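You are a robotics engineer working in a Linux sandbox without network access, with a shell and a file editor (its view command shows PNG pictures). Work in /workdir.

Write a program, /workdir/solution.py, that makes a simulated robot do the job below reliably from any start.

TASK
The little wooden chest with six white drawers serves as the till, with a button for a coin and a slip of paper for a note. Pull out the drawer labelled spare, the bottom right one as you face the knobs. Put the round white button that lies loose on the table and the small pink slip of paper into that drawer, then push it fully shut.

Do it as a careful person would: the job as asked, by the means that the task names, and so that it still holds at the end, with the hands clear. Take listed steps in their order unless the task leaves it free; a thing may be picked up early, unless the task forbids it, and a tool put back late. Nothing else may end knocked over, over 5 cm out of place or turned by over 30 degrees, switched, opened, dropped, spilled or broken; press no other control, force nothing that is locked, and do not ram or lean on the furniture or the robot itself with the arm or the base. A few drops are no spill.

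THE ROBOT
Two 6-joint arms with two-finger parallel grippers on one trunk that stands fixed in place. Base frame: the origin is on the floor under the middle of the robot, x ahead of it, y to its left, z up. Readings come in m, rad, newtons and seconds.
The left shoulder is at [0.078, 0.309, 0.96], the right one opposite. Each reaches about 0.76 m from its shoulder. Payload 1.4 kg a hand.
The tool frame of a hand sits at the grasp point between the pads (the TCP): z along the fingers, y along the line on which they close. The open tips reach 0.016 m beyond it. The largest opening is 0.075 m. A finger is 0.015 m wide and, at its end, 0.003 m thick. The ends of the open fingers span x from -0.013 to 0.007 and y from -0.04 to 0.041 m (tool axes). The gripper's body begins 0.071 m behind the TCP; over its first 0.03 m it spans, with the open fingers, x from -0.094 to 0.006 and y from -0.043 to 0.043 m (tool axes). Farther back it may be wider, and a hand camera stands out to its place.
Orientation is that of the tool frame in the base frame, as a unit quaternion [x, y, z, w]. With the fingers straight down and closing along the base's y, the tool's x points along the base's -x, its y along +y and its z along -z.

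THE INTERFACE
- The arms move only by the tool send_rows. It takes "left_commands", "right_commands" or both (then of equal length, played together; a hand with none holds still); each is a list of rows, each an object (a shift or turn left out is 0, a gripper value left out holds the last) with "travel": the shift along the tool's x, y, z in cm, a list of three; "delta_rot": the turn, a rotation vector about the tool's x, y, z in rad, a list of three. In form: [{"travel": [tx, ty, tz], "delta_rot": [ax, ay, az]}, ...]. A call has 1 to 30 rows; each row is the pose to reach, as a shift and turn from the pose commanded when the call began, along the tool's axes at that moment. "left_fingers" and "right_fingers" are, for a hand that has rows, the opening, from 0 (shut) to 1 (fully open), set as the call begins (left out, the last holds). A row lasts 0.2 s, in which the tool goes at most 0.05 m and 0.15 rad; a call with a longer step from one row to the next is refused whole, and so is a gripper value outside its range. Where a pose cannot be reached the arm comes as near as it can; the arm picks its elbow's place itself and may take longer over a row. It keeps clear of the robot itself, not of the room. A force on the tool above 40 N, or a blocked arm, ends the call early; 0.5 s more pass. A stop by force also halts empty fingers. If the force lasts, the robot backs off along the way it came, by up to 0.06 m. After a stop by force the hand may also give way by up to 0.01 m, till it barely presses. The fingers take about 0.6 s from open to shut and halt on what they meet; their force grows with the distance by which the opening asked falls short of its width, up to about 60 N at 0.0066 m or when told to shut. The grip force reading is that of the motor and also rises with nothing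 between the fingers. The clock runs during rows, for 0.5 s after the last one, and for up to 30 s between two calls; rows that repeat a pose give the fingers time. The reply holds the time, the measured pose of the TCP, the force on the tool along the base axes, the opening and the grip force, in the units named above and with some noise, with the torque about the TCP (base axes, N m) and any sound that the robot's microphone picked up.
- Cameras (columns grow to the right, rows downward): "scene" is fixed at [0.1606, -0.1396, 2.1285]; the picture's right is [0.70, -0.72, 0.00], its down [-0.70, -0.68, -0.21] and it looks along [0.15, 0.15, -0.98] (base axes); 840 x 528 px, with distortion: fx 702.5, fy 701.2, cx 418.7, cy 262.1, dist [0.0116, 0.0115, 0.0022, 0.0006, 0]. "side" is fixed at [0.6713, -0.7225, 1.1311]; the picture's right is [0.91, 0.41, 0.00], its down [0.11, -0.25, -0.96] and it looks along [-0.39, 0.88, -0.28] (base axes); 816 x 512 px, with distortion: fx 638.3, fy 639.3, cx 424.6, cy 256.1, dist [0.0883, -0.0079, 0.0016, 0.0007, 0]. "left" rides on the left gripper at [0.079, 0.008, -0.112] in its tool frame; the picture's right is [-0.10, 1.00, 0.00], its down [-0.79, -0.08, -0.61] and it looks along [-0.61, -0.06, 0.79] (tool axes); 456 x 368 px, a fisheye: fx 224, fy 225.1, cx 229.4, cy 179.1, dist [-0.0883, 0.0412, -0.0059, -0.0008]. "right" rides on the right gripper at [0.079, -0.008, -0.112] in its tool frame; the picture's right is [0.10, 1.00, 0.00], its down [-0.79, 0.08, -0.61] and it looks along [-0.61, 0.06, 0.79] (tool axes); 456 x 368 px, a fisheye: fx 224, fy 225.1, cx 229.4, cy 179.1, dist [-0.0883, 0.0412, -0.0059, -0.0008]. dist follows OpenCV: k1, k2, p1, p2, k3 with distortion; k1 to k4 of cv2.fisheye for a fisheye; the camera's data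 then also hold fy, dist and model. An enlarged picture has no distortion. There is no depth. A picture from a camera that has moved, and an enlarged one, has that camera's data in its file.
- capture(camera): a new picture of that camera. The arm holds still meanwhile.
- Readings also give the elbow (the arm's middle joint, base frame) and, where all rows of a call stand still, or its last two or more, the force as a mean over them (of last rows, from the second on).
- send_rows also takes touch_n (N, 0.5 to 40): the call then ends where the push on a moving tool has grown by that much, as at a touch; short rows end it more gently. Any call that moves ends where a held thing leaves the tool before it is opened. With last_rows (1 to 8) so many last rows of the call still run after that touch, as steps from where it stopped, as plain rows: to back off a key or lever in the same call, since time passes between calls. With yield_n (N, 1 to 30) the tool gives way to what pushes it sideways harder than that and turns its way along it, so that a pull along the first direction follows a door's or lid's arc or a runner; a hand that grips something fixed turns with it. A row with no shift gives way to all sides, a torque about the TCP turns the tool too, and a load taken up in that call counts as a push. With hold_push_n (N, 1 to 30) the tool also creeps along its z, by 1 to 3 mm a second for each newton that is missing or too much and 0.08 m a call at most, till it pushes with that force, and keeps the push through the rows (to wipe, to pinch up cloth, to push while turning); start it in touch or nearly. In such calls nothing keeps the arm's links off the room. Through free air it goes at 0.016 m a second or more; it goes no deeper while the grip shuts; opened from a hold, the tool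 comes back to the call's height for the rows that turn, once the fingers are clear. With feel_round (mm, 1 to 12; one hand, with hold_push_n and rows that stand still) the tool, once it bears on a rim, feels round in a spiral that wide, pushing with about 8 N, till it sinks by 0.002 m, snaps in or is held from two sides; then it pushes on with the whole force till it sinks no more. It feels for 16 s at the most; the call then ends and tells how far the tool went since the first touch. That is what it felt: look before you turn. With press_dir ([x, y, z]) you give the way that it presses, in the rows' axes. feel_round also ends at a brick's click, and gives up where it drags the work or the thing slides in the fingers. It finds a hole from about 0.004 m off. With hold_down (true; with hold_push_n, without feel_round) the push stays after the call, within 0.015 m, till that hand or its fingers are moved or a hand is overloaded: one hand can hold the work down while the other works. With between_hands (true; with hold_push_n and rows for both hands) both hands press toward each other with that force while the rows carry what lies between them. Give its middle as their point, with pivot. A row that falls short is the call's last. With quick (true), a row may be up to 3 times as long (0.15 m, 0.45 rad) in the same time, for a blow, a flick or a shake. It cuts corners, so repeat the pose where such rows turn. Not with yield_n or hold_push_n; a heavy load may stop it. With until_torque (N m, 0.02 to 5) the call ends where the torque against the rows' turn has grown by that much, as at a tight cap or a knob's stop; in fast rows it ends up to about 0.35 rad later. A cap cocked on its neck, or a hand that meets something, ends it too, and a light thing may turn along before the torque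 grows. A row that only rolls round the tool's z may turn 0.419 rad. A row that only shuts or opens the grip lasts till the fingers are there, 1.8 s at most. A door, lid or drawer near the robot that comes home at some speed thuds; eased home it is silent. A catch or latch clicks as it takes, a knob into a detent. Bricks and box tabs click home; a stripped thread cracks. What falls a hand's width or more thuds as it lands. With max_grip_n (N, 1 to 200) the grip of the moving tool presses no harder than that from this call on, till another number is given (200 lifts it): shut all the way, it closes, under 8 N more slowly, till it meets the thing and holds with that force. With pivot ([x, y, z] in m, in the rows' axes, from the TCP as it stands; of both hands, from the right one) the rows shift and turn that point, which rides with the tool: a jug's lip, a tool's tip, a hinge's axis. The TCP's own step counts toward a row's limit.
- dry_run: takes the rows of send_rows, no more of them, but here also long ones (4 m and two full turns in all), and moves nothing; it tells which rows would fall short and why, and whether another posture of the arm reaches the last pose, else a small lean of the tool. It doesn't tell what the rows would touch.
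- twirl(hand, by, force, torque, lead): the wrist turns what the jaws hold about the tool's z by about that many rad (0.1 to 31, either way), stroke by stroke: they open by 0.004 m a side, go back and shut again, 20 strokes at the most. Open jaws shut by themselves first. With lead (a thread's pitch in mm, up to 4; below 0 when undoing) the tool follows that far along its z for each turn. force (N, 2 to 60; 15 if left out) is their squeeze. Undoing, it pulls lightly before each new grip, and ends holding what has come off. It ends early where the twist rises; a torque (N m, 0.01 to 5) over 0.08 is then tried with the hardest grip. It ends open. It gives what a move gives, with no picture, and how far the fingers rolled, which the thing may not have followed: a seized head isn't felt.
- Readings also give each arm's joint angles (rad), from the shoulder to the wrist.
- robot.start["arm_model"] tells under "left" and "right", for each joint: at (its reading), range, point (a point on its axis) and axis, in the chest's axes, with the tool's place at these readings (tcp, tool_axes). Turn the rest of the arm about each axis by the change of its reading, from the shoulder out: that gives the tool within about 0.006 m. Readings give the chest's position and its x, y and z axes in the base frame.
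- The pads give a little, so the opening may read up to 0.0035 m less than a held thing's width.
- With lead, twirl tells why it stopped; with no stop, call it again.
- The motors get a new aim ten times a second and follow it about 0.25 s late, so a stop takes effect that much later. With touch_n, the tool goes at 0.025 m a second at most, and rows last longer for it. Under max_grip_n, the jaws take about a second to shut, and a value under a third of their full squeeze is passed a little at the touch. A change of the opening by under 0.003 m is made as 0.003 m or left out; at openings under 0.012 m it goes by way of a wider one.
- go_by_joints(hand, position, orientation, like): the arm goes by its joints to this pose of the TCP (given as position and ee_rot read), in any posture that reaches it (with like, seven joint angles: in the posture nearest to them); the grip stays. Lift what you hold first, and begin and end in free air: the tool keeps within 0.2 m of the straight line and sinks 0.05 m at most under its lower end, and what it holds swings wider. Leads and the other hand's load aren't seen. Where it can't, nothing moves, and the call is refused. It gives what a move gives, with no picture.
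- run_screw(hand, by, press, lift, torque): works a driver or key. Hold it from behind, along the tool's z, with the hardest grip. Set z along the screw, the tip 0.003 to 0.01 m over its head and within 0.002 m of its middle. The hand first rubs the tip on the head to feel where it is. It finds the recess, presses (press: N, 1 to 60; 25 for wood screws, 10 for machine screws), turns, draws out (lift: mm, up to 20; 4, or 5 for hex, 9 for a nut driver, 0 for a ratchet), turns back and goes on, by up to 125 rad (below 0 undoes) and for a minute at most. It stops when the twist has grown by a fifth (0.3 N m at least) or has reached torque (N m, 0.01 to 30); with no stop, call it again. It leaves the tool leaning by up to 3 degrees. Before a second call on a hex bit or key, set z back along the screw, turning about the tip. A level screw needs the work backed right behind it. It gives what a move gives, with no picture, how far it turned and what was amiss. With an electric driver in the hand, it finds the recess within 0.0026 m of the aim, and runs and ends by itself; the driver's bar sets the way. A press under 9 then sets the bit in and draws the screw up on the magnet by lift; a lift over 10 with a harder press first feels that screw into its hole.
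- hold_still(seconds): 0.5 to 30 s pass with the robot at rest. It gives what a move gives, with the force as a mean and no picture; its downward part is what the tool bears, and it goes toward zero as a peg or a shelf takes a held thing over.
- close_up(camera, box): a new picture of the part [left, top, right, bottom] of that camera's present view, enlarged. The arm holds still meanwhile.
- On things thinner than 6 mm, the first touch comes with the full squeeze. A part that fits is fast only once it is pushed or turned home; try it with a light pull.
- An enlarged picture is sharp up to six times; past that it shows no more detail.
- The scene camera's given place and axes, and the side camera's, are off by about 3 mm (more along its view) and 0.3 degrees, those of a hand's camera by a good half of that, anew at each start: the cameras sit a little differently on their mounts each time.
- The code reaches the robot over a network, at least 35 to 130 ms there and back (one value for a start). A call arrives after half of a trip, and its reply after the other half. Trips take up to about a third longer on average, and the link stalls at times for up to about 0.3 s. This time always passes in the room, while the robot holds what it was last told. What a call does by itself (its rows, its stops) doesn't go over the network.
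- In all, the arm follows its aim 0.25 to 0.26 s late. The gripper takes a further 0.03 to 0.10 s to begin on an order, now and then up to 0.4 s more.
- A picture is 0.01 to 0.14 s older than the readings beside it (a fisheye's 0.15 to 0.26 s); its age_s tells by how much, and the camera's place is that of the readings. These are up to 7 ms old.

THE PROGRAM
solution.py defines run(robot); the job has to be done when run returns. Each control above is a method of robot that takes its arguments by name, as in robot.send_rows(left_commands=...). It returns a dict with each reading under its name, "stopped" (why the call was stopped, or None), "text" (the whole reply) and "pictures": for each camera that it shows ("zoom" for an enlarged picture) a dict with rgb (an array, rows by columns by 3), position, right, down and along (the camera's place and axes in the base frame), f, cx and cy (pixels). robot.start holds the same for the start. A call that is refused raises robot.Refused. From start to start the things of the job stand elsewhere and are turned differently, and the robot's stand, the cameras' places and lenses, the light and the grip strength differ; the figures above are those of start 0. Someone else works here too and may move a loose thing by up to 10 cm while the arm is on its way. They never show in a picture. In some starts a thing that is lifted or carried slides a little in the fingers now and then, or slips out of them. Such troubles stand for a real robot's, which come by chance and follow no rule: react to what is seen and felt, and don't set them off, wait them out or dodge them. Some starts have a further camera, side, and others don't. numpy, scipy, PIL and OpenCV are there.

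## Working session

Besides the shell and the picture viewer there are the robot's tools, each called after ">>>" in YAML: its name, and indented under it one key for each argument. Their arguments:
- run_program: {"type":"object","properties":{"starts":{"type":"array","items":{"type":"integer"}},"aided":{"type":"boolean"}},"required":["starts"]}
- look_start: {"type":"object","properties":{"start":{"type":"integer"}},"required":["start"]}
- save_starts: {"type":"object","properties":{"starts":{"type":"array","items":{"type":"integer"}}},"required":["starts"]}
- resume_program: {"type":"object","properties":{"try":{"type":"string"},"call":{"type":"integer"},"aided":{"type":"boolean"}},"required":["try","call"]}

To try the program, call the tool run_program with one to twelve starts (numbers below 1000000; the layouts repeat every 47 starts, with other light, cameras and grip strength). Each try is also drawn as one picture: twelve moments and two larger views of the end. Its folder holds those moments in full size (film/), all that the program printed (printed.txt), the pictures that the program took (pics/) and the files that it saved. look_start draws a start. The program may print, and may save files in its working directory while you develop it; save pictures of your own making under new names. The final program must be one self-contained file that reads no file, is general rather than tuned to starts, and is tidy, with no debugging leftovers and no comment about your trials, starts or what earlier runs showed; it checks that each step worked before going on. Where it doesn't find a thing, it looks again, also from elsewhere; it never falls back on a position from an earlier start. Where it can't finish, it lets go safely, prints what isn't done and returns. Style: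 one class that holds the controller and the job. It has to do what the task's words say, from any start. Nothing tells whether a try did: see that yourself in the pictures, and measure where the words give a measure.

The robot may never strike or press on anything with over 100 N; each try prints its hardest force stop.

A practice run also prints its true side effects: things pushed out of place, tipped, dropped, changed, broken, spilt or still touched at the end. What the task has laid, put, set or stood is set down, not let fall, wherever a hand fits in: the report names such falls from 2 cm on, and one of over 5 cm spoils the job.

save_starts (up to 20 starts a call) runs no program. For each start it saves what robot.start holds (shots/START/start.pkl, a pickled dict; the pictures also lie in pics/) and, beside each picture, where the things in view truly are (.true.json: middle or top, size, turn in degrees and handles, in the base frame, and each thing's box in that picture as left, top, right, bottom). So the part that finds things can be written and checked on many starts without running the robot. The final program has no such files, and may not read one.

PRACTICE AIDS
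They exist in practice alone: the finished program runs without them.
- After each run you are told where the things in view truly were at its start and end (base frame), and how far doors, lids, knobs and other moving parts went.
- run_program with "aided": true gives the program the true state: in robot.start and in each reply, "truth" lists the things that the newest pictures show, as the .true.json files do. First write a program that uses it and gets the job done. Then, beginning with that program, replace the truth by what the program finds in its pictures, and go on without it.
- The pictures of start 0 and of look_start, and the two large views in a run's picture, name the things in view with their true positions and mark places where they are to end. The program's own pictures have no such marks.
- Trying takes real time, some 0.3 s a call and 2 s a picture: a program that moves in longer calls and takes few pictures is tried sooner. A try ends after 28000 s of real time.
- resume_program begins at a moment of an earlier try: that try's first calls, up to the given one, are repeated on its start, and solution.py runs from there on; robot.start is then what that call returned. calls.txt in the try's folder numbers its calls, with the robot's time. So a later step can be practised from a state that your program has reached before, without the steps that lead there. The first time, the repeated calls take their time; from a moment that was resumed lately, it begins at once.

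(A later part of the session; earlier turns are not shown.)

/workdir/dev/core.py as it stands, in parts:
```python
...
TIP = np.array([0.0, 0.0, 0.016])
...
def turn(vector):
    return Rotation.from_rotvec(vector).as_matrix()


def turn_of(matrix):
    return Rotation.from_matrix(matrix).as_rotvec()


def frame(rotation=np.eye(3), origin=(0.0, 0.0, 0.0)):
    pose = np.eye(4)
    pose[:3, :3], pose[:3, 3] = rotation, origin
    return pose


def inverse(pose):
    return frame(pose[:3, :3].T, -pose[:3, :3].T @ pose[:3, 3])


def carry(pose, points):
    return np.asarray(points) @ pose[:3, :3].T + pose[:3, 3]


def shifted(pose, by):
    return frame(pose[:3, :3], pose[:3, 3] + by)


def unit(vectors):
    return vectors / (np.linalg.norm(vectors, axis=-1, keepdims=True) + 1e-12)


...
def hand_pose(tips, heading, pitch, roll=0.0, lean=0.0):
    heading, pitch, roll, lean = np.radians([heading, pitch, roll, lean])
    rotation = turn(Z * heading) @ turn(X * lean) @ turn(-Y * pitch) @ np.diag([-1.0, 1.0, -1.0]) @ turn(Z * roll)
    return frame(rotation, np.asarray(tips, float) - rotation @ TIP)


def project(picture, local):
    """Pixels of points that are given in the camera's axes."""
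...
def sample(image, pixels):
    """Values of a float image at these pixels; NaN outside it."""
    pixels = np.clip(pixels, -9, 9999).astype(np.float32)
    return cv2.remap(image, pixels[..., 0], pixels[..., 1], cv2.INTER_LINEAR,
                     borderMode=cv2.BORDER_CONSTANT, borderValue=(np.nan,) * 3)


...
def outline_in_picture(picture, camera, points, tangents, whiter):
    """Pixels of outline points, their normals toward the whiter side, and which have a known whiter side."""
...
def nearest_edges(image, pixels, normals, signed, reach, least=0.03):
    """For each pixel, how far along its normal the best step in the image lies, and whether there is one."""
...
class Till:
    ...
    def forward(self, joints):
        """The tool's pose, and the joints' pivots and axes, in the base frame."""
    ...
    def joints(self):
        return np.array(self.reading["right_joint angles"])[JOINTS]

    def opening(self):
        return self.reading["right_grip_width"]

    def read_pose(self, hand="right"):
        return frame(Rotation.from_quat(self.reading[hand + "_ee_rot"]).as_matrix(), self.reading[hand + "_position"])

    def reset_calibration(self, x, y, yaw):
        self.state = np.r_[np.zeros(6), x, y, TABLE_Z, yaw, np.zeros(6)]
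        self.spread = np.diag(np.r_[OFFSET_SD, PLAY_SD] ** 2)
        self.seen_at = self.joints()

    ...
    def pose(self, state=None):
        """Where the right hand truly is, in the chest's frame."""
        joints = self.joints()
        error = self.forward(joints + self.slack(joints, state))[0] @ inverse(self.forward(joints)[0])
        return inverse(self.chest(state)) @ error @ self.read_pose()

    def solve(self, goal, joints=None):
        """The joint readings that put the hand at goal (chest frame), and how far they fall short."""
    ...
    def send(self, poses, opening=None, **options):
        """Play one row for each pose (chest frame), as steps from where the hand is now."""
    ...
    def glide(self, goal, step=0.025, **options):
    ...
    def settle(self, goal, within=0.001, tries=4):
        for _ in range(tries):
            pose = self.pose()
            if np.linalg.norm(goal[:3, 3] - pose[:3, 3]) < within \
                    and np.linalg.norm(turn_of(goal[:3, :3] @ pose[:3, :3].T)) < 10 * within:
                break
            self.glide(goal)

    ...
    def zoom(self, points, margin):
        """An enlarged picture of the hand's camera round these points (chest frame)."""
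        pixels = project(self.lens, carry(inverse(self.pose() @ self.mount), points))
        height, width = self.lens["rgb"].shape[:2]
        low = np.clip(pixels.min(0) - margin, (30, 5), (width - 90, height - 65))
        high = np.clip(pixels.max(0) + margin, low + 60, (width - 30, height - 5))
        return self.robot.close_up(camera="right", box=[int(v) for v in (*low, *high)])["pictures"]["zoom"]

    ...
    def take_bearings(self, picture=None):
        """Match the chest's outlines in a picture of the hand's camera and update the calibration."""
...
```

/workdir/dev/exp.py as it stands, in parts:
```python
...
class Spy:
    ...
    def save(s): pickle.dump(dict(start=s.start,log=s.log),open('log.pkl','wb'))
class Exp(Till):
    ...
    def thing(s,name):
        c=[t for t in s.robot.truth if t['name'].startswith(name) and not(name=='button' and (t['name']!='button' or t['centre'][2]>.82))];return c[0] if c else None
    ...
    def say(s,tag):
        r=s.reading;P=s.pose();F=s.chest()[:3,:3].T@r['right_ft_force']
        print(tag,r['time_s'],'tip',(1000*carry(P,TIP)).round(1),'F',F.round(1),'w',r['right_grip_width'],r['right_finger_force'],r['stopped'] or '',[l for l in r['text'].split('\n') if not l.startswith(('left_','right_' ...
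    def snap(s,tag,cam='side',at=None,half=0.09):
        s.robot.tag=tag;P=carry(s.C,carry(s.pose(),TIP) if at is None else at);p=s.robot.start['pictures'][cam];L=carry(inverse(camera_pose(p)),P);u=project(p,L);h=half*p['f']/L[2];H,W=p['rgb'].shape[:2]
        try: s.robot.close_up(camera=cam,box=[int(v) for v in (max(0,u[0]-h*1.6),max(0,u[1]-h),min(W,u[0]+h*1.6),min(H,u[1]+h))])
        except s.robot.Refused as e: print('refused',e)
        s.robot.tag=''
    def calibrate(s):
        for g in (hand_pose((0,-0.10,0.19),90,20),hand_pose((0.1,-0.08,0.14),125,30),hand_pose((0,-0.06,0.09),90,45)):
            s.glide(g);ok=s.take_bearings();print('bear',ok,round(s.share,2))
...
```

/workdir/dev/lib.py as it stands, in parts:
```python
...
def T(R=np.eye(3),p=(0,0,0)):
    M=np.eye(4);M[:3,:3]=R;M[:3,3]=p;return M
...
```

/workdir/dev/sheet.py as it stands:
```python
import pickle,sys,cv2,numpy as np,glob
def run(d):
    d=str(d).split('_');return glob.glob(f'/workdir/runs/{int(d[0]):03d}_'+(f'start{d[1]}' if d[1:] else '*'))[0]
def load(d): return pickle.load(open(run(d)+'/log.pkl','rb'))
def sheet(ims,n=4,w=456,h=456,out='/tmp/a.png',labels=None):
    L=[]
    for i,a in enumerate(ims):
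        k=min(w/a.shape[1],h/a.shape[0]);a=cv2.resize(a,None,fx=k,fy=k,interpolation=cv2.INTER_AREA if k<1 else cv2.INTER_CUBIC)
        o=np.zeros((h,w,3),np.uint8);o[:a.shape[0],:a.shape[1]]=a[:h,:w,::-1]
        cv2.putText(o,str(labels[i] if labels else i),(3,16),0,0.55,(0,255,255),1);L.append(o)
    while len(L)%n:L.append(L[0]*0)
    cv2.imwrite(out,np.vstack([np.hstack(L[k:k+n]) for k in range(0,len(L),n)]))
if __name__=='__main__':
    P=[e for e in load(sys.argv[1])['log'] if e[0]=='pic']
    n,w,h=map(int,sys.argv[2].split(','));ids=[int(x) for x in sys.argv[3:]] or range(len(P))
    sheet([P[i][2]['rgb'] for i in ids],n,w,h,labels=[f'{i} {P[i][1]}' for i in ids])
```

```bash
cd /workdir && cat > solution.py <<'E'
import sys;sys.path.insert(0,'/workdir/dev')
from exp import *
def run(robot):
    s=Exp(robot)
    def slip(tag):
        s.robot.capture(camera='scene');t=s.thing('pink off')
        if t is None: print(tag,'unseen');return
        c=carry(inverse(s.C),t['own_corners']);d=c[1]-c[0]
        print('   slip',tag,(1000*c.mean(0)).round(1),np.degrees(np.arctan2(d[1],d[0])).round(1),t['top_z'],t['lies_open']);return c.mean(0)
    try:
        s.calibrate();c=slip('start')
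        G=hand_pose((c[0],c[1],0),135,30)
        s.glide(shifted(G,(0.06,0,.07)),opening=.014);s.glide(shifted(G,Z*.025));print(s.take_bearings(),s.share)
        s.robot.tag='slip';s.zoom([c],45)
        s.settle(shifted(G,Z*.012));s.say('above')
        s.glide(shifted(G,Z*.003),.004);s.say('touch');s.snap('touch')
        P=s.pose();s.send([P]*8,hold_push_n=3,press_dir=(P[:3,:3].T@-Z).tolist());s.say('push');slip('push');s.snap('push')
        for to in ((-.1,-.12),(-.05,-.138),(.05,-.138),(.2,-.138)):
            P=s.pose();t=carry(P,TIP);s.glide(shifted(P,(to[0]-t[0],to[1]-t[1],0)),.01,hold_push_n=3,press_dir=(P[:3,:3].T@-Z).tolist());s.say('drag');slip('drag')
            s.robot.tag='drag';s.zoom([carry(s.pose(),TIP)],45)
        s.snap('end')
        s.glide(shifted(s.pose(),Z*.04));s.say('up');slip('up');s.robot.tag='up';s.zoom([(.2,-.14,0)],60)
    finally: s.robot.save()
E
```

```text
(no output)
```

>>> run_program:
  starts: [6]
  aided: true

```text
start 6: the program ran to its end; ended at 31 s after 36 calls; force stops 0; side effects: none; picture: runs/009_start6/film.png
truly, at the start (base frame, m): spare drawer middle [0.459, 0.03, 0.782], slid to 0.0 (shut 0.0, open 0.095); button middle [0.521, -0.098, 0.762], turned -22.0 degrees; pink offcut of collage paper middle [0.276, 0.035, 0.761], its own corners [[0.276, 0.006, 0.76], [0.301, 0.05, 0.76], [0.275, 0.065, 0.76], [0.25, 0.021, 0.76]], 100% lying open; brown offcut of collage paper middle [0.283, 0.544, 0.761], its own corners [[0.263, 0.523, 0.76], [0.311, 0.537, 0.76], [0.302, 0.566, 0.76], [0.255, 0.552, 0.76]], 100% lying open; papered torso middle [0.171, 0.517, 0.766], turned -45.0 degrees; pearl flourish middle [0.23, 0.611, 0.762], turned -45.0 degrees; buds drawer middle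 [0.312, 0.177, 0.838], slid to 0.0 (shut 0.0, open 0.095); white torso middle [0.118, 0.57, 0.766], turned -45.0 degrees; pearl flourish middle [0.201, 0.64, 0.762], turned -45.0 degrees; blossoms drawer middle [0.386, 0.103, 0.838], slid to 0.0 (shut 0.0, open 0.095); buttons drawer middle [0.459, 0.03, 0.838], slid to 0.0 (shut 0.0, open 0.095); peach-rose dress form middle [0.504, 0.361, 0.779], turned -38.0 degrees; flourish card middle [0.187, 0.654, 0.76], turned -45.0 degrees; glue sticks drawer middle [0.312, 0.177, 0.782], slid to 0.0 (shut 0.0, open 0.095); rhinestone flourish middle [0.172, 0.669, 0.762], turned -45.0 degrees; pearl-trimmed dress form middle [0.581, 0.314, 0.872], turned -57.0 degrees
truly, at the end (base frame, m): spare drawer middle [0.459, 0.03, 0.782], slid to 0.0 (shut 0.0, open 0.095); button middle [0.521, -0.098, 0.762], turned -22.0 degrees; pink offcut of collage paper middle [0.456, -0.256, 0.76], its own corners [[0.459, -0.285, 0.758], [0.48, -0.24, 0.76], [0.453, -0.227, 0.762], [0.432, -0.272, 0.756]], 100% lying open; brown offcut of collage paper middle [0.283, 0.544, 0.761], its own corners [[0.263, 0.523, 0.76], [0.311, 0.537, 0.76], [0.302, 0.566, 0.76], [0.255, 0.552, 0.76]], 100% lying open; papered torso middle [0.171, 0.517, 0.766], turned -45.0 degrees; buttons drawer middle [0.459, 0.03, 0.838], slid to 0.0 (shut 0.0, open 0.095); pearl flourish middle [0.23, 0.611, 0.762], turned -45.0 degrees; buds drawer middle [0.312, 0.177, 0.838], slid to 0.0 (shut 0.0, open 0.095); white torso middle [0.118, 0.57, 0.766], turned -45.0 degrees; white paper rose middle [0.66, -0.016, 0.772], turned -82.0 degrees; pearl flourish middle [0.201, 0.64, 0.762], turned -45.0 degrees; white paper rose middle [0.627, 0.018, 0.772],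 turned -180.0 degrees; peach-rose dress form middle [0.504, 0.361, 0.779], turned -38.0 degrees; flourish card middle [0.187, 0.654, 0.76], turned -45.0 degrees; glue sticks drawer middle [0.312, 0.177, 0.782], slid to 0.0 (shut 0.0, open 0.095); rhinestone flourish middle [0.172, 0.669, 0.762], turned -45.0 degrees
truly, parts that move: spare drawer slides from 0 (shut) to 95 (open) mm: 0 at the start, 0 to 0 on the way, 0 at the end; buds drawer slides from 0 (shut) to 95 (open) mm: 0 at the start, 0 to 0 on the way, 0 at the end; blossoms drawer slides from 0 (shut) to 95 (open) mm: 0 at the start, 0 to 0 on the way, 0 at the end; buttons drawer slides from 0 (shut) to 95 (open) mm: 0 at the start, 0 to 0 on the way, 0 at the end; glue sticks drawer slides from 0 (shut) to 95 (open) mm: 0 at the start, 0 to 0 on the way, 0 at the end; cameos drawer slides from 0 (shut) to 95 (open) mm: 0 at the start, 0 to 0 on the way, 0 at the end
bear True 0.77
bear True 0.84
bear True 0.91
   slip start [-134.4  -79.6    0. ] 105.4 0.761 1.0
True 0.9315068493150684
above 15.3 tip [-133.6  -81.     9.9] F [-0.5  1.3 -0.3] w 0.0145 0.0  
touch 16.3 tip [-134.5  -78.4    7.6] F [0.2 1.1 1.6] w 0.0145 0.0  
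push 18.6 tip [-135.7  -73.3    7.1] F [ 0.1 -0.9  5.9] w 0.0135 0.3  
   slip push [-134.9  -75.2    0. ] 103.8 0.76 1.0
drag 20.6 tip [-110.3  -94.3    6.9] F [-2.7  3.6  5.9] w 0.0135 0.0  
   slip drag [-112.1  -95.2    0. ] 104.8 0.76 1.0
drag 22.9 tip [ -46.4 -131.8    6. ] F [-1.9  3.   6.8] w 0.0135 0.1  
   slip drag [ -47.2 -130.7    0. ] 105.8 0.76 1.0
drag 25.6 tip [  52.5 -162.8    4.5] F [-5.3 -1.5  6.7] w 0.0135 0.0  
   slip drag [  53.6 -162.2   -1.5] 106.4 0.761 1.0
drag 29.4 tip [ 198.  -151.3    5.8] F [-5.9 -2.   6. ] w 0.0135 0.0  
   slip drag [ 198.9 -151.6    0.3] 108.9 0.761 1.0
up 30.6 tip [ 198.7 -158.    26.4] F [-0.3  1.1 -2.6] w 0.0135 0.1  
   slip up [ 199.4 -158.1   -1. ] 110.0 0.762 1.0
```

```bash
cd /workdir && python dev/sheet.py 9 4,456,400 3 4 6 8 10 12 14 16 17 19 2>&1; python - <<'E'
import sys;sys.path.insert(0,'/workdir/dev')
from sheet import *
P=[e for e in load(9)['log'] if e[0]=='pic']
print([(i,e[1]) for i,e in enumerate(P)])
ids=[i for i,e in enumerate(P) if e[1] in('slip','touch','push','drag','end','up')]
sheet([P[i][2]['rgb'] for i in ids],4,456,400,labels=[f'{i} {P[i][1]}' for i in ids])
E
```

```text
[(0, 'right'), (1, 'right'), (2, 'right'), (3, 'scene'), (4, 'right'), (5, 'slip'), (6, 'touch'), (7, 'scene'), (8, 'push'), (9, 'scene'), (10, 'drag'), (11, 'drag'), (12, 'drag'), (13, 'drag'), (14, 'drag'), (15, 'drag'), (16, 'drag'), (17, 'end'), (18, 'scene'), (19, 'up')]
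```

View /tmp/a.png

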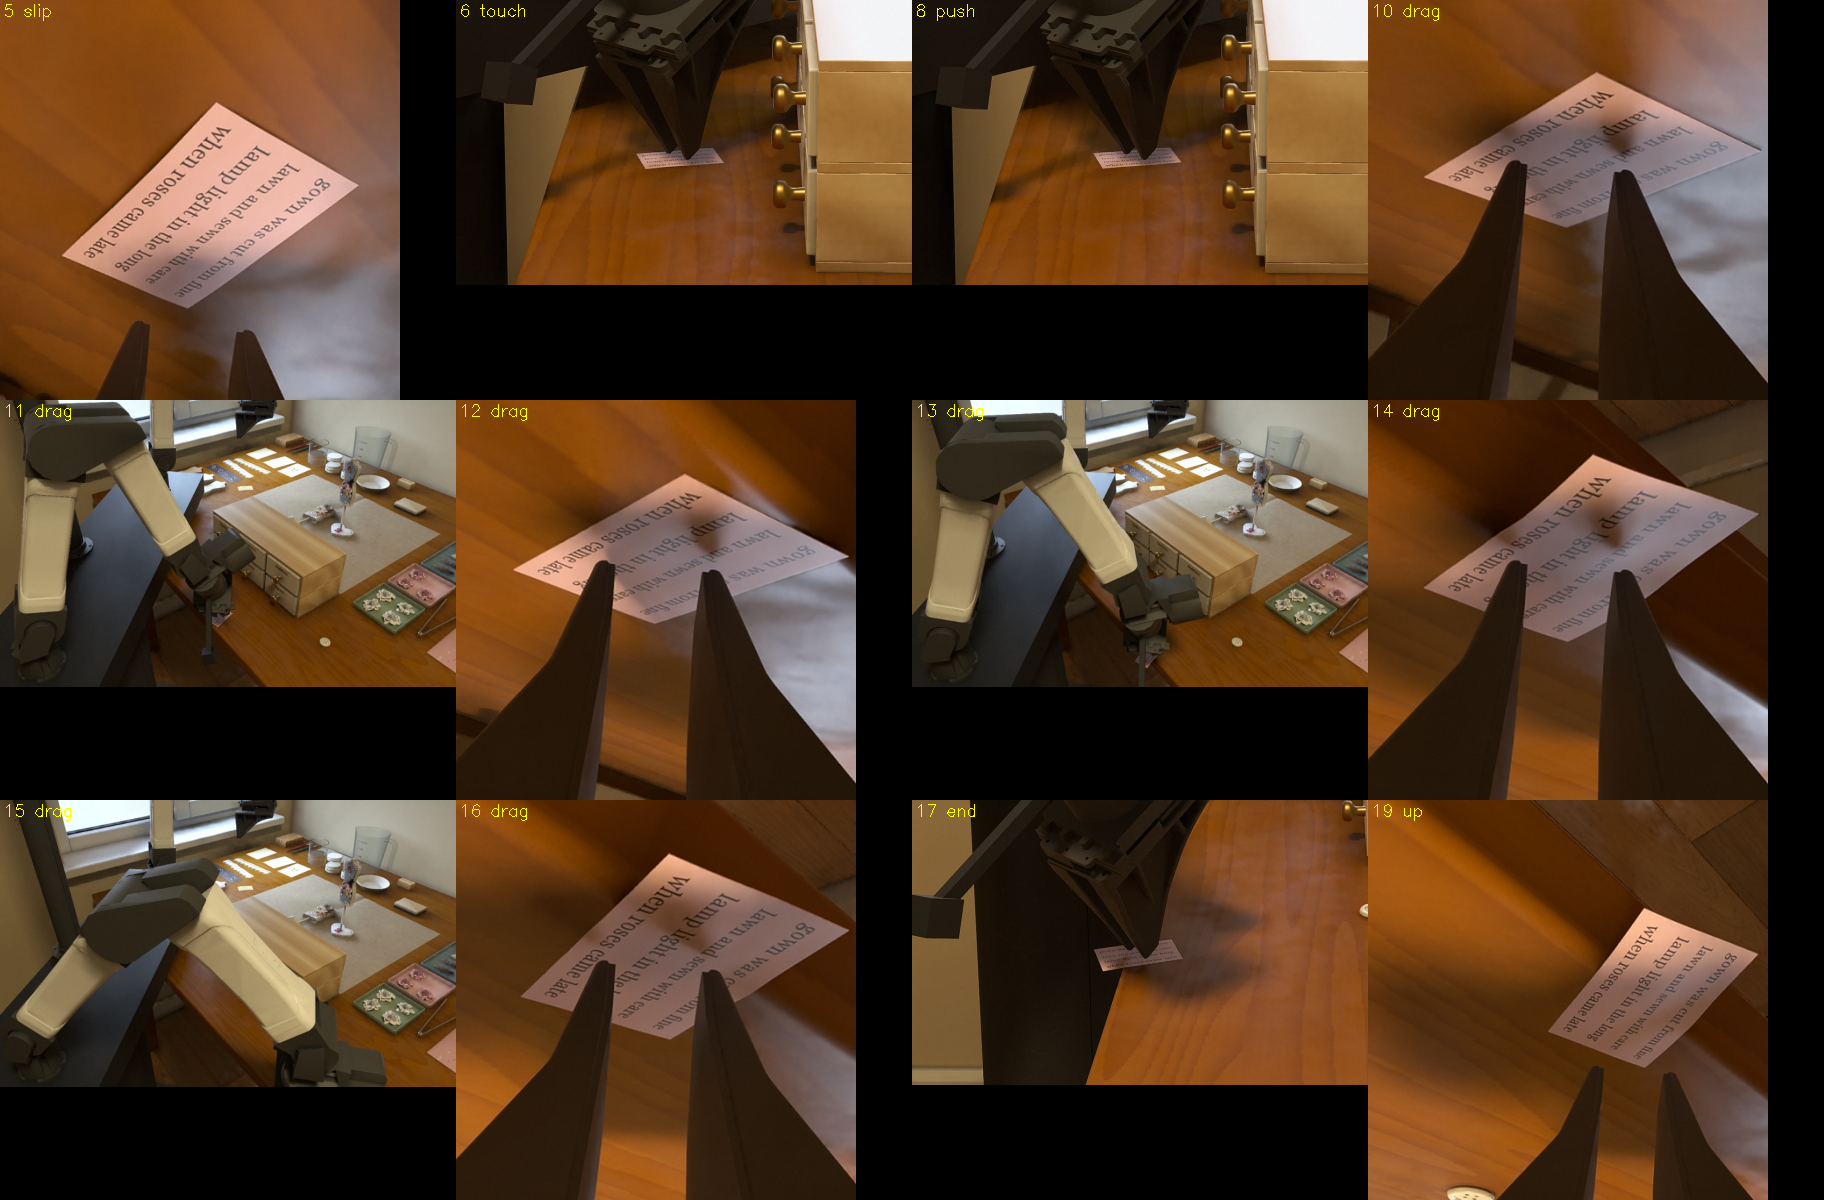

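```bash
cd /workdir
cat > /tmp/q.py <<'E'
import sys;sys.path.insert(0,'/workdir/dev')
from exp import *
from sheet import load
np.set_printoptions(precision=2,suppress=True,linewidth=200)
class R: pass
for run in sys.argv[1:]:
  D=load(run);r=R();r.start=D['start'];t=Till(r)
  t.reset_calibration(0,0,0)
  cmd=t.read_pose();
  for e in D['log']:
    if e[0]!='move' or 'right_commands' not in e[2]: continue
    row=e[2]['right_commands'][-1];cmd=cmd@frame(turn(row['delta_rot']),np.array(row['travel'])/100)
    t.reading=e[3];q=t.joints();P,pv,ax=t.forward(q)
    J=np.vstack([np.cross(ax,P[:3,3]-pv).T,ax.T])
    tau=J.T@np.r_[e[3]['right_ft_force'],e[3]['right_moment']]
    M=t.read_pose();d=np.r_[cmd[:3,3]-M[:3,3],turn_of(cmd[:3,:3]@M[:3,:3].T)]
    dq=np.linalg.solve(J,d)
    print(e[3]['time_s'],'tau',tau,'dq',np.degrees(dq),'d',1000*d[:3],[k for k in e[2] if 'comm' not in k])
E
python /tmp/q.py 9
```

```text
2.2 tau [ 0.38 -0.28  0.33  0.54 -0.15  0.14] dq [-0.27  0.38  0.31 -0.44 -0.39 -0.57] d [ 1.11 -0.49 -3.56] []
4.8 tau [ 0.61 -0.04  0.02  0.09 -0.17  0.14] dq [-0.26  0.27 -0.26  0.38 -0.37 -0.49] d [ 0.2  -1.   -0.63] []
7.2 tau [ 0.1   0.25  0.02 -0.   -0.02 -0.03] dq [ 0.27 -0.49  0.28 -0.11  0.43  0.15] d [-0.82  0.38  1.86] []
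10.4 tau [0.14 0.69 1.83 1.12 0.01 0.14] dq [ 0.42  0.36 -0.6   0.56 -0.06 -0.07] d [-1.56  2.61  0.08] ['right_fingers']
11.7 tau [-0.   -0.75 -0.53 -0.1  -0.08 -0.03] dq [ 0.33  0.81 -0.09 -0.15  0.62  0.24] d [-1.22 -0.61 -4.95] []
13.0 tau [-0.15 -0.67  0.11  0.34 -0.01  0.04] dq [ 0.11  0.53  0.14 -0.13  0.43  0.11] d [-0.97 -1.98 -4.03] []
13.8 tau [-0.09 -0.74 -1.19 -0.56  0.02 -0.03] dq [ 0.04  0.31  0.24 -0.1   0.27  0.05] d [-1.02 -2.12 -3.02] []
14.6 tau [ 0.19 -0.16  0.07  0.1  -0.11 -0.02] dq [-0.16  0.04  0.46 -0.22 -0.03 -0.11] d [-0.57 -2.54 -1.91] []
15.3 tau [ 0.07 -0.15 -0.51 -0.32 -0.01 -0.02] dq [-0.12 -0.2   0.34 -0.19 -0.14 -0.2 ] d [-0.12 -1.06  0.08] []
16.3 tau [-0.17 -0.72 -0.74 -0.27  0.06 -0.02] dq [-0.16  0.58  0.24 -0.33 -0.25 -0.33] d [-0.81 -2.01 -4.36] []
18.6 tau [ 0.06 -1.98 -0.97 -0.08 -0.11  0.01] dq [-0.21  0.26 -0.01  1.56 -0.18 -0.33] d [-3.41 -6.21 -3.36] ['hold_push_n', 'press_dir']
20.6 tau [ 0.76 -2.72 -2.93 -1.27 -0.58  0.08] dq [-0.59 -2.8   0.32 10.07  2.29 -0.72] d [-13.86 -30.82   0.52] ['hold_push_n', 'press_dir']
22.9 tau [ 0.65 -2.66 -2.67 -1.16 -0.69 -0.02] dq [-0.64 -5.55 -0.19 14.49  3.57 -0.89] d [-21.52 -32.31  10.14] ['hold_push_n', 'press_dir']
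25.6 tau [ 1.36 -1.4   0.27  0.61 -1.03  0.17] dq [-0.31 -3.12 -1.46  8.01  3.56 -0.05] d [ -7.47 -14.57  14.43] ['hold_push_n', 'press_dir']
29.4 tau [ 1.27 -1.26  0.9   1.39 -0.82  0.28] dq [-0.2  -1.23 -1.95  3.66  2.46 -0.47] d [ 1.91 -8.53 13.66] ['hold_push_n', 'press_dir']
30.6 tau [ 0.34  0.83  0.28 -0.23 -0.16 -0.03] dq [-0.02 -3.06 -3.17  5.43  0.59 -0.09] d [ 6.22 -1.94 32.47] []
```

```bash
cd /workdir && cat > solution.py <<'E'
import sys;sys.path.insert(0,'/workdir/dev')
from exp import *
def run(robot):
    s=Exp(robot)
    def slip(tag):
        for cam in('scene','right'):
            s.robot.capture(camera=cam);t=s.thing('pink off')
            if t: break
        c=carry(inverse(s.C),t['own_corners']);d=c[1]-c[0]
        print('   slip',tag,(1000*c.mean(0)).round(1),np.degrees(np.arctan2(d[1],d[0])).round(1),t['top_z'],t['lies_open']);return c.mean(0)
    def drag(path,G,step,**o):
        out=[]
        for to in path:
            for k in range(40):
                P=s.pose();t=carry(P,TIP);d=np.r_[to,t[2]]-t;n=np.linalg.norm(d)
                if n<.004 or (to is not path[-1] and n<step*.7): break
                goal=t+d*min(1,step/n);Q=frame(G[:3,:3],goal-G[:3,:3]@TIP)
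                if 'hold_push_n' in o: o['press_dir']=(P[:3,:3].T@-Z).tolist()
                s.glide(Q,.008,**o);t=1000*carry(s.pose(),TIP);out.append('%.0f,%.0f,%.0f/%.0f'%(*t,s.reading['right_ft_force'][2]))
        print(' '.join(out))
    try:
        s.calibrate()
        path=[(-.134,-.08),(-.06,-.135),(.05,-.135),(.12,-.135)]
        for mode,p in (('hold1',path[1:]),('pos4',path[::-1][1:]),('pos8',path[1:])):
            c=slip('start')
            G=hand_pose((c[0],c[1],0),135,30)
            s.glide(shifted(G,(0.03,0,.07)),opening=.014);s.glide(shifted(G,Z*.025));print(mode,s.take_bearings(),s.share)
            s.settle(shifted(G,Z*.012))
            if mode=='hold1':
                P=s.pose();s.send([P]*12,hold_push_n=1,press_dir=(P[:3,:3].T@-Z).tolist());s.say('push');o=dict(hold_push_n=1)
            else:
                s.glide(shifted(G,Z*(.004-.001*int(mode[3:]))),.003);s.say('push');o={}
            drag(p,G,.02,**o);slip('end')
            s.glide(shifted(s.pose(),Z*.05));s.say('up');slip('up')
    finally: s.robot.save()
E
```

```text
(no output)
```

>>> run_program:
  starts: [6]
  aided: true

```text
start 6: the program ran to its end; ended at 86 s after 84 calls; force stops 0; side effects: none; picture: runs/010_start6/film.png
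truly, at the start (base frame, m): spare drawer middle [0.459, 0.03, 0.782], slid to 0.0 (shut 0.0, open 0.095); button middle [0.521, -0.098, 0.762], turned -22.0 degrees; pink offcut of collage paper middle [0.276, 0.035, 0.761], its own corners [[0.276, 0.006, 0.76], [0.301, 0.05, 0.76], [0.275, 0.065, 0.76], [0.25, 0.021, 0.76]], 100% lying open; brown offcut of collage paper middle [0.283, 0.544, 0.761], its own corners [[0.263, 0.523, 0.76], [0.311, 0.537, 0.76], [0.302, 0.566, 0.76], [0.255, 0.552, 0.76]], 100% lying open; papered torso middle [0.171, 0.517, 0.766], turned -45.0 degrees; pearl flourish middle [0.23, 0.611, 0.762], turned -45.0 degrees; buds drawer middle [0.312, 0.177, 0.838], slid to 0.0 (shut 0.0, open 0.095); white torso middle [0.118, 0.57, 0.766], turned -45.0 degrees; pearl flourish middle [0.201, 0.64, 0.762], turned -45.0 degrees; blossoms drawer middle [0.386, 0.103, 0.838], slid to 0.0 (shut 0.0, open 0.095); buttons drawer middle [0.459, 0.03, 0.838], slid to 0.0 (shut 0.0, open 0.095); peach-rose dress form middle [0.504, 0.361, 0.779], turned -38.0 degrees; flourish card middle [0.187, 0.654, 0.76], turned -45.0 degrees; glue sticks drawer middle [0.312, 0.177, 0.782], slid to 0.0 (shut 0.0, open 0.095); rhinestone flourish middle [0.172, 0.669, 0.762], turned -45.0 degrees; pearl-trimmed dress form middle [0.581, 0.314, 0.872], turned -57.0 degrees
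truly, at the end (base frame, m): spare drawer middle [0.459, 0.03, 0.782], slid to 0.0 (shut 0.0, open 0.095); button middle [0.521, -0.098, 0.762], turned -22.0 degrees; inside of the spare drawer top [0.461, 0.031, 0.77], turned -45.0 degrees; pink offcut of collage paper middle [0.417, -0.186, 0.761], its own corners [[0.417, -0.215, 0.76], [0.443, -0.173, 0.76], [0.418, -0.157, 0.76], [0.391, -0.199, 0.76]], 100% lying open; buttons drawer middle [0.459, 0.03, 0.838], slid to 0.0 (shut 0.0, open 0.095); brown offcut of collage paper middle [0.283, 0.544, 0.761], its own corners [[0.263, 0.523, 0.76], [0.311, 0.537, 0.76], [0.302, 0.566, 0.76], [0.255, 0.552, 0.76]], 100% lying open; papered torso middle [0.171, 0.517, 0.766], turned -45.0 degrees; pearl flourish middle [0.23, 0.611, 0.762], turned -45.0 degrees; blossoms drawer middle [0.386, 0.103, 0.838], slid to 0.0 (shut 0.0, open 0.095); cameos drawer middle [0.386, 0.103, 0.782], slid to 0.0 (shut 0.0, open 0.095); white paper rose middle [0.627, 0.018, 0.772], turned -180.0 degrees; white paper rose middle [0.66, -0.016, 0.772], turned -82.0 degrees; buds drawer middle [0.312, 0.177, 0.838], slid to 0.0 (shut 0.0, open 0.095); white torso middle [0.118, 0.57, 0.766], turned -45.0 degrees; trim chest middle [0.4, 0.117, 0.819], turned -45.0 degrees; pearl flourish middle [0.201, 0.64, 0.762], turned -45.0 degrees
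truly, parts that move: spare drawer slides from 0 (shut) to 95 (open) mm: 0 at the start, 0 to 0 on the way, 0 at the end; buds drawer slides from 0 (shut) to 95 (open) mm: 0 at the start, 0 to 0 on the way, 0 at the end; blossoms drawer slides from 0 (shut) to 95 (open) mm: 0 at the start, 0 to 0 on the way, 0 at the end; buttons drawer slides from 0 (shut) to 95 (open) mm: 0 at the start, 0 to 0 on the way, 0 at the end; glue sticks drawer slides from 0 (shut) to 95 (open) mm: 0 at the start, 0 to 0 on the way, 0 at the end; cameos drawer slides from 0 (shut) to 95 (open) mm: 0 at the start, 0 to 0 on the way, 0 at the end
bear True 0.8
bear True 0.85
bear True 0.9
   slip start [-134.4  -79.6    0. ] 105.4 0.761 1.0
hold1 True 0.9281045751633987
push 18.1 tip [-134.4  -75.5    7.3] F [ 0.5 -2.   4. ] w 0.0135 0.2  
-129,-76,7/4 -115,-82,7/2 -99,-93,6/4 -84,-105,6/5 -69,-120,5/4 -58,-137,5/4 -41,-143,5/6 -21,-147,5/6 1,-148,5/6 20,-147,5/6 39,-142,5/4 60,-140,5/3 80,-139,5/4 100,-138,6/4 120,-136,6/3
   slip end [ 121.1 -136.     0. ] 103.8 0.76 1.0
up 36.9 tip [ 118.1 -142.1   42.7] F [-0.7 -0.7 -3.2] w 0.0135 0.0  
   slip up [ 120.6 -138.6    0. ] 103.8 0.761 1.0
   slip start [ 120.6 -138.6    0. ] 103.8 0.761 1.0
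pos4 False 0.9281045751633987
push 43.8 tip [ 120.7 -135.5    6.1] F [1.9 0.6 2.8] w 0.0135 0.5  
107,-130,6/3 87,-129,6/3 66,-134,6/0 49,-135,6/2 29,-134,6/2 7,-135,6/2 -13,-135,6/2 -33,-134,6/2 -53,-134,6/2 -72,-129,6/2 -88,-119,7/3 -103,-106,7/2 -119,-90,7/4 -133,-80,8/2
   slip end [-134.   -82.4    0. ] 104.8 0.76 1.0
up 61.2 tip [-133.6  -85.6   45. ] F [ 1.4  1.8 -4.1] w 0.0135 0.0  
   slip up [-133.8  -84.4    0. ] 103.2 0.761 1.0
   slip start [-133.8  -84.4    0. ] 103.2 0.761 1.0
pos8 True 0.9393939393939394
push 67.5 tip [-137.1  -76.8    7.1] F [ 1.4 -4.3  7.9] w 0.0135 0.7  
-131,-78,7/3 -116,-87,6/3 -97,-104,6/2 -80,-118,6/3 -62,-135,6/2 -43,-139,5/4 -22,-142,5/3 -3,-142,5/4 17,-140,5/5 37,-138,5/3 58,-139,6/1 77,-137,5/3 98,-137,6/2 116,-137,6/3 121,-136,6/3
   slip end [ 122.2 -135.3    0. ] 103.2 0.76 1.0
up 85.9 tip [ 120.7 -141.    45.2] F [ 0.7  1.5 -2.3] w 0.0135 0.0  
   slip up [ 122.5 -136.     0. ] 103.2 0.761 1.0
```

```bash
cd /workdir
cat > /tmp/q.py <<'E'
import sys;sys.path.insert(0,'/workdir/dev')
from exp import *
from sheet import *
class R: pass
ims=[]
ys,zs=np.meshgrid(np.arange(-.06,.06,.0002),np.arange(.028,-.04,-.0002))
for i in range(60):
    r=R();r.start=pickle.load(open(f'shots/{i}/start.pkl','rb'));t=Till(r)
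    P=np.stack([0*ys+.006,ys,zs],-1);im=sample(t.lens['rgb'].astype(np.float32),project(t.lens,carry(inverse(t.mount),P)))
    im=np.nan_to_num(im);ims.append(im/np.percentile(im,90))
    if i<3: print(t.mount[:3,3],t.lens['f'],t.lens['rgb'].shape,t.opening())
m=np.mean(ims,0)
sheet([(np.clip(a,0,1)**.6*255).astype(np.uint8) for a in [m]+ims[:11]],3,600,340)
E
python /tmp/q.py
```

```text
[ 0.079  -0.0068 -0.1117] 224.0 (368, 456, 3) 0.0749
[ 0.0798 -0.0085 -0.1121] 224.0 (368, 456, 3) 0.0752
[ 0.0781 -0.0075 -0.1118] 224.0 (368, 456, 3) 0.075
```

View /tmp/a.png

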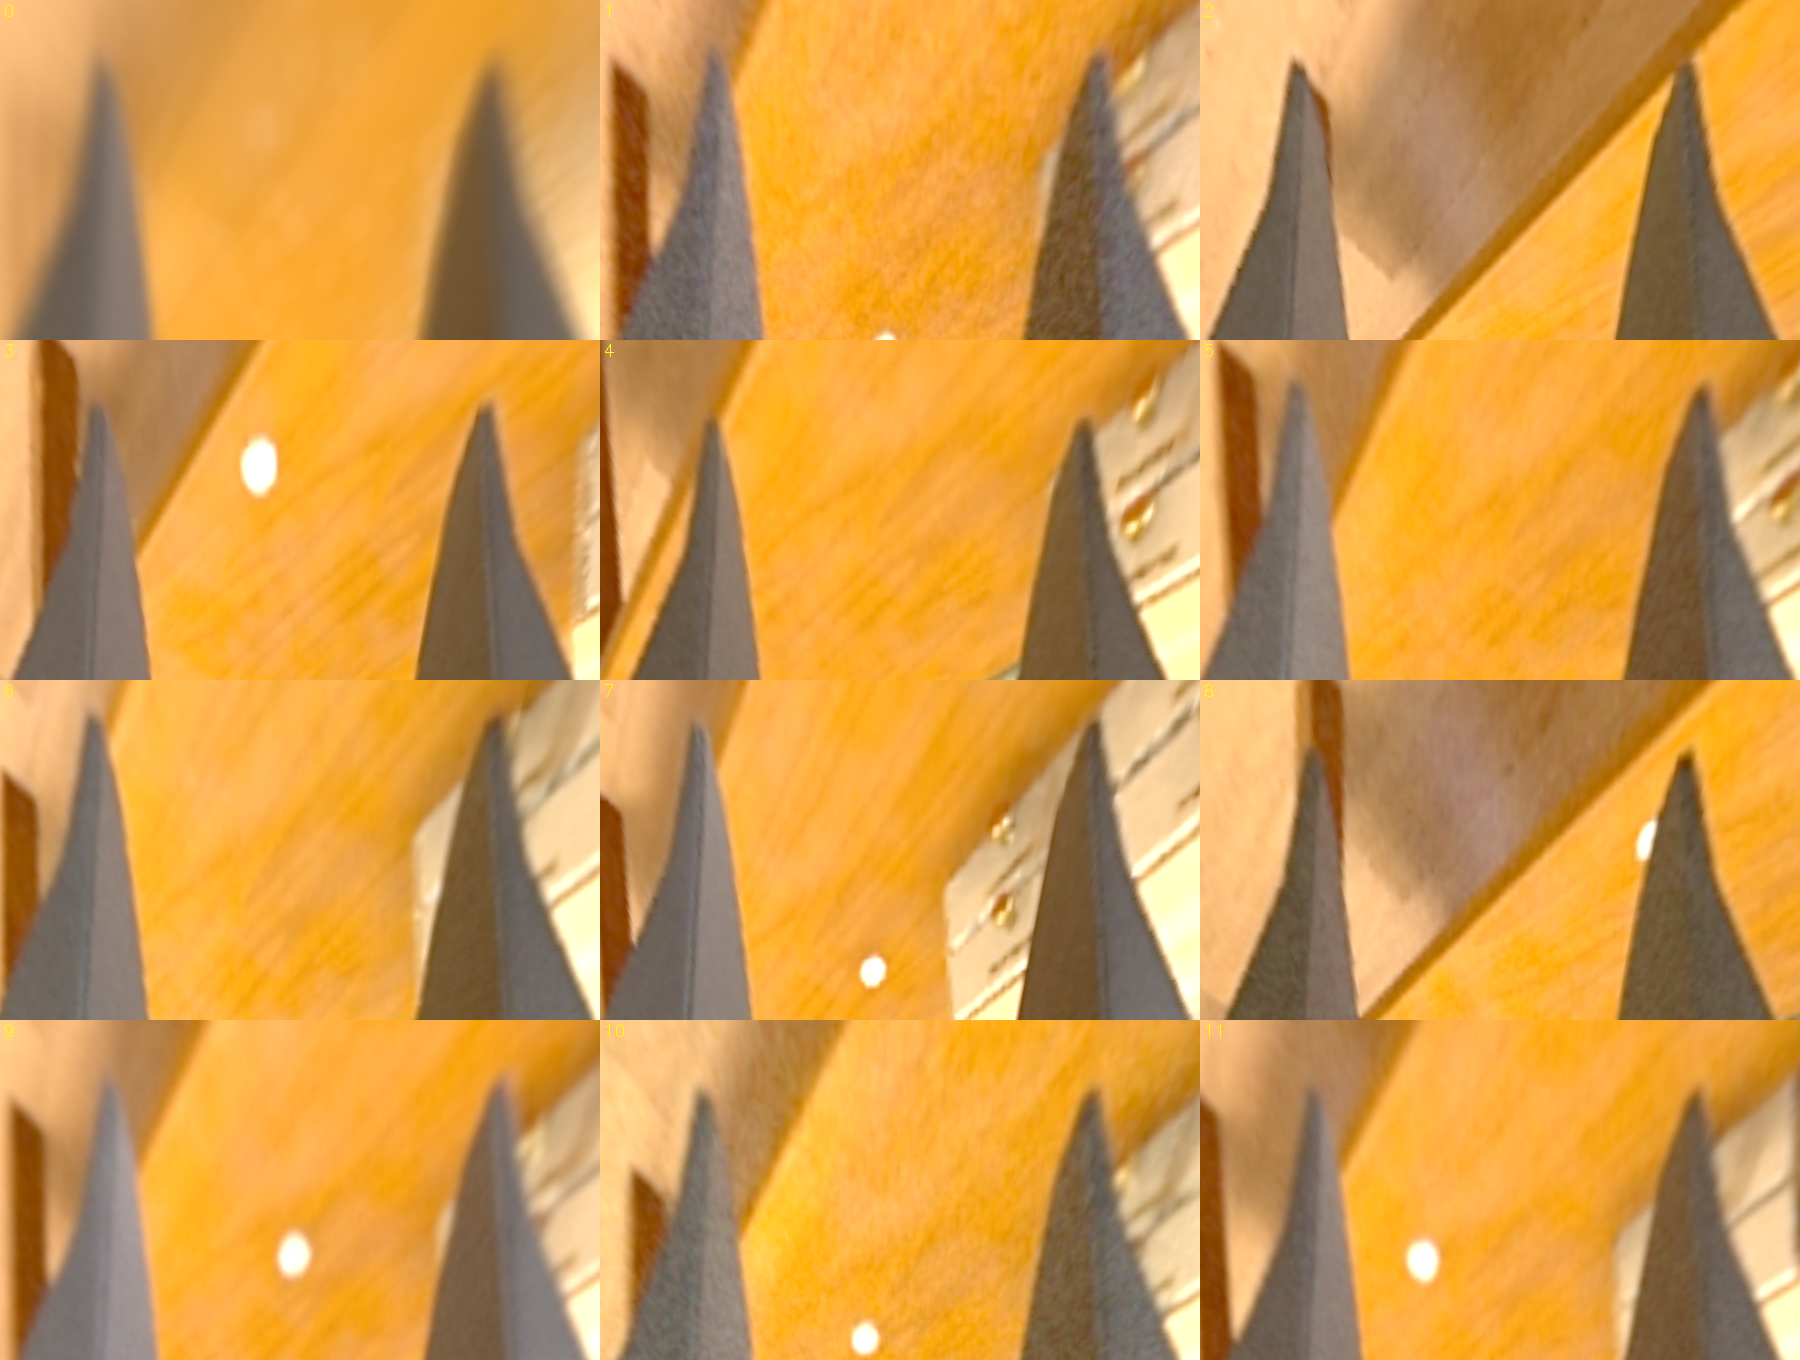

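```bash
cd /workdir && cat > dev/fingerfit.py <<'E'
import sys;sys.path.insert(0,'/workdir/dev')
from exp import *
from sheet import *
from scipy.optimize import least_squares
class R: pass
def model(p,w):
    t0,t1,z1,t2,zt,xa,xb,zb=p
    pts=[];tan=[];wh=[]
    for s in(-1,1):
        ch=[(xb,0,zb),(xa,0,zt),(.006,0,zt),(.006,t0,zt),(.006,t1,z1),(.006,t2,-.04)]
        out=[(0,-1,0),(0,-1,0),(0,0,1),(0,1,0),(0,1,0)]
        for a,b,o,n in zip(ch,ch[1:],out,(14,4,2,14,14)):
            a=np.array(a)*(1,s,1)+(0,s*w/2,0);b=np.array(b)*(1,s,1)+(0,s*w/2,0)
            f=(np.arange(n)+1)/(n+1);pts+=list(a+np.outer(f,b-a));tan+=[unit(b-a)]*n;wh+=[np.array(o)*(1,s,1)]*n
    return np.array(pts),np.array(tan),np.array(wh,float)
T=[]
for i in range(60):
    r=R();r.start=pickle.load(open(f'shots/{i}/start.pkl','rb'));T.append(Till(r))
sd=np.r_[[.003]*3,.0017,.0017,.0035]
p=np.array([.003,.0085,-.011,.021,.016,-.006,-.046,-.025]);ch=np.zeros((60,6))
for it,reach in enumerate((6,5,4,3,2,2,1.5,1.5,1.5)):
    A=np.diag(1/np.array([.002,.003,.005,.005,.003,.003,.02,.02])**2);b=np.zeros(8);G=[];res=[]
    for t,c in zip(T,ch):
        img=cv2.GaussianBlur(t.lens['rgb'][...,0].astype(np.float32)+10,(0,0),.8)
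        cam=lambda c:t.mount@frame(turn(c[:3]),c[3:])
        px,n,sg=outline_in_picture(t.lens,cam(c),*model(p,t.opening()));m,f=nearest_edges(img,px,n,sg,reach,.08)
        pr=lambda p,c:((project(t.lens,carry(inverse(cam(c)),model(p,t.opening())[0]))-px)*n).sum(1)/1e-5
        Jc=np.array([pr(p,c+1e-5*e) for e in np.eye(6)]).T;Jp=np.array([pr(p+1e-5*e,c) for e in np.eye(8)]).T
        st=np.zeros(6)
        for k in range(5):
            l=m-Jc@st;w=f/((.25*reach)**2+l**2)/3;N=Jc.T@(Jc*w[:,None])+np.diag(sd**-2);g=Jc.T@(w*m)-c/sd**2;st=np.linalg.solve(N,g)
        B=Jp.T@(Jc*w[:,None]);A+=Jp.T@(Jp*w[:,None])-B@np.linalg.solve(N,B.T);b+=Jp.T@(w*m)-B@st;G.append((st,np.linalg.solve(N,B.T)));res.append(np.where(f,l,np.nan))
    dp=np.linalg.solve(A,b) if it>0 else np.zeros(8);p+=dp
    for c,(st,K) in zip(ch,G): c+=st-K@dp
    res=np.array(res);print(it,1000*p,np.nanmedian(np.abs(res)),np.sort((np.abs(res)<.6).mean(1))[:5])
print(np.nanmedian(res,0).round(2))
tip=np.array([carry(t.mount,carry(inverse(t.mount@frame(turn(c[:3]),c[3:])),TIP))-TIP for t,c in zip(T,ch)])*1000
print('mean',tip.mean(0),'sd',tip.std(0),'max',np.abs(tip).max(0),'start6',tip[6],'0',tip[0],ch.std(0))
E
python dev/fingerfit.py
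```

```text
0 [  3.    8.5 -11.   21.   16.   -6.  -46.  -25. ] 0.4140353680384681 [0.2917 0.3021 0.4062 0.4271 0.4479]
1 [  2.6142   7.5391 -11.3062  19.5852  15.3411  -7.2477 -38.9806 -30.5659] 0.39123154876005006 [0.5521 0.5625 0.5625 0.5625 0.5625]
2 [  2.567    7.358  -11.1107  19.4499  15.5467  -7.5743 -36.5738 -27.2319] 0.20426920951625055 [0.7604 0.8021 0.8333 0.8333 0.8438]
3 [  2.5678   7.3131 -11.0412  19.4003  15.5882  -7.4834 -33.3778 -22.2666] 0.2213951811971142 [0.7812 0.8229 0.8229 0.8333 0.8438]
4 [  2.5673   7.3082 -11.0087  19.3889  15.597   -7.3181 -28.5513 -14.8712] 0.20702183764093626 [0.7708 0.8229 0.8229 0.8542 0.8542]
5 [  2.5756   7.3316 -11.0088  19.4091  15.615   -6.9179 -25.4079  -9.85  ] 0.21478933915807308 [0.8021 0.8021 0.8333 0.8333 0.8438]
6 [  2.604    7.3388 -10.9257  19.445   15.6495  -6.4455 -21.865   -4.6274] 0.1979241604448095 [0.7917 0.8021 0.8229 0.8333 0.8438]
7 [  2.6172   7.37   -10.9131  19.4636  15.6737  -5.8245 -19.9763  -1.5848] 0.1976987351738204 [0.8021 0.8229 0.8333 0.8333 0.8438]
8 [  2.6448   7.3804 -10.8394  19.494   15.6911  -5.3588 -18.7726   0.1816] 0.19092495354095979 [0.8125 0.8229 0.8333 0.8333 0.8438]
[-0.03  0.01  0.02  0.01  0.01  0.01 -0.   -0.    0.02  0.01  0.01 -0.   -0.02 -0.    0.05  0.04  0.01 -0.41  0.06  0.03  0.06  0.13  0.01  0.04  0.04  0.02  0.02  0.01  0.02  0.01  0.01 -0.01 -0.01
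 -0.   -0.    0.   -0.   -0.04 -0.01 -0.01 -0.01 -0.01 -0.21 -0.01  0.   -0.   -0.01 -0.07  0.02  0.03  0.09  0.09  0.03  0.03  0.02  0.01 -0.01 -0.09 -0.19 -0.21 -0.21 -0.23  0.02  0.03  0.02  0.01
 -0.21 -0.02 -0.03 -0.03 -0.02 -0.02 -0.01 -0.01 -0.01 -0.06 -0.02 -0.01 -0.01 -0.01 -0.    0.    0.01  0.01  0.01  0.01  0.01  0.01  0.01  0.02  0.01  0.    0.02  0.01  0.02  0.02]
mean [ 0.2752 -0.4977 -0.2182] sd [1.6763 1.3811 1.6664] max [4.1543 3.3107 4.0374] start6 [ 1.3236 -0.9996  1.2784] 0 [-0.8351  1.2192  3.1415] [0.0007 0.0007 0.0013 0.0013 0.0011 0.0021]
```

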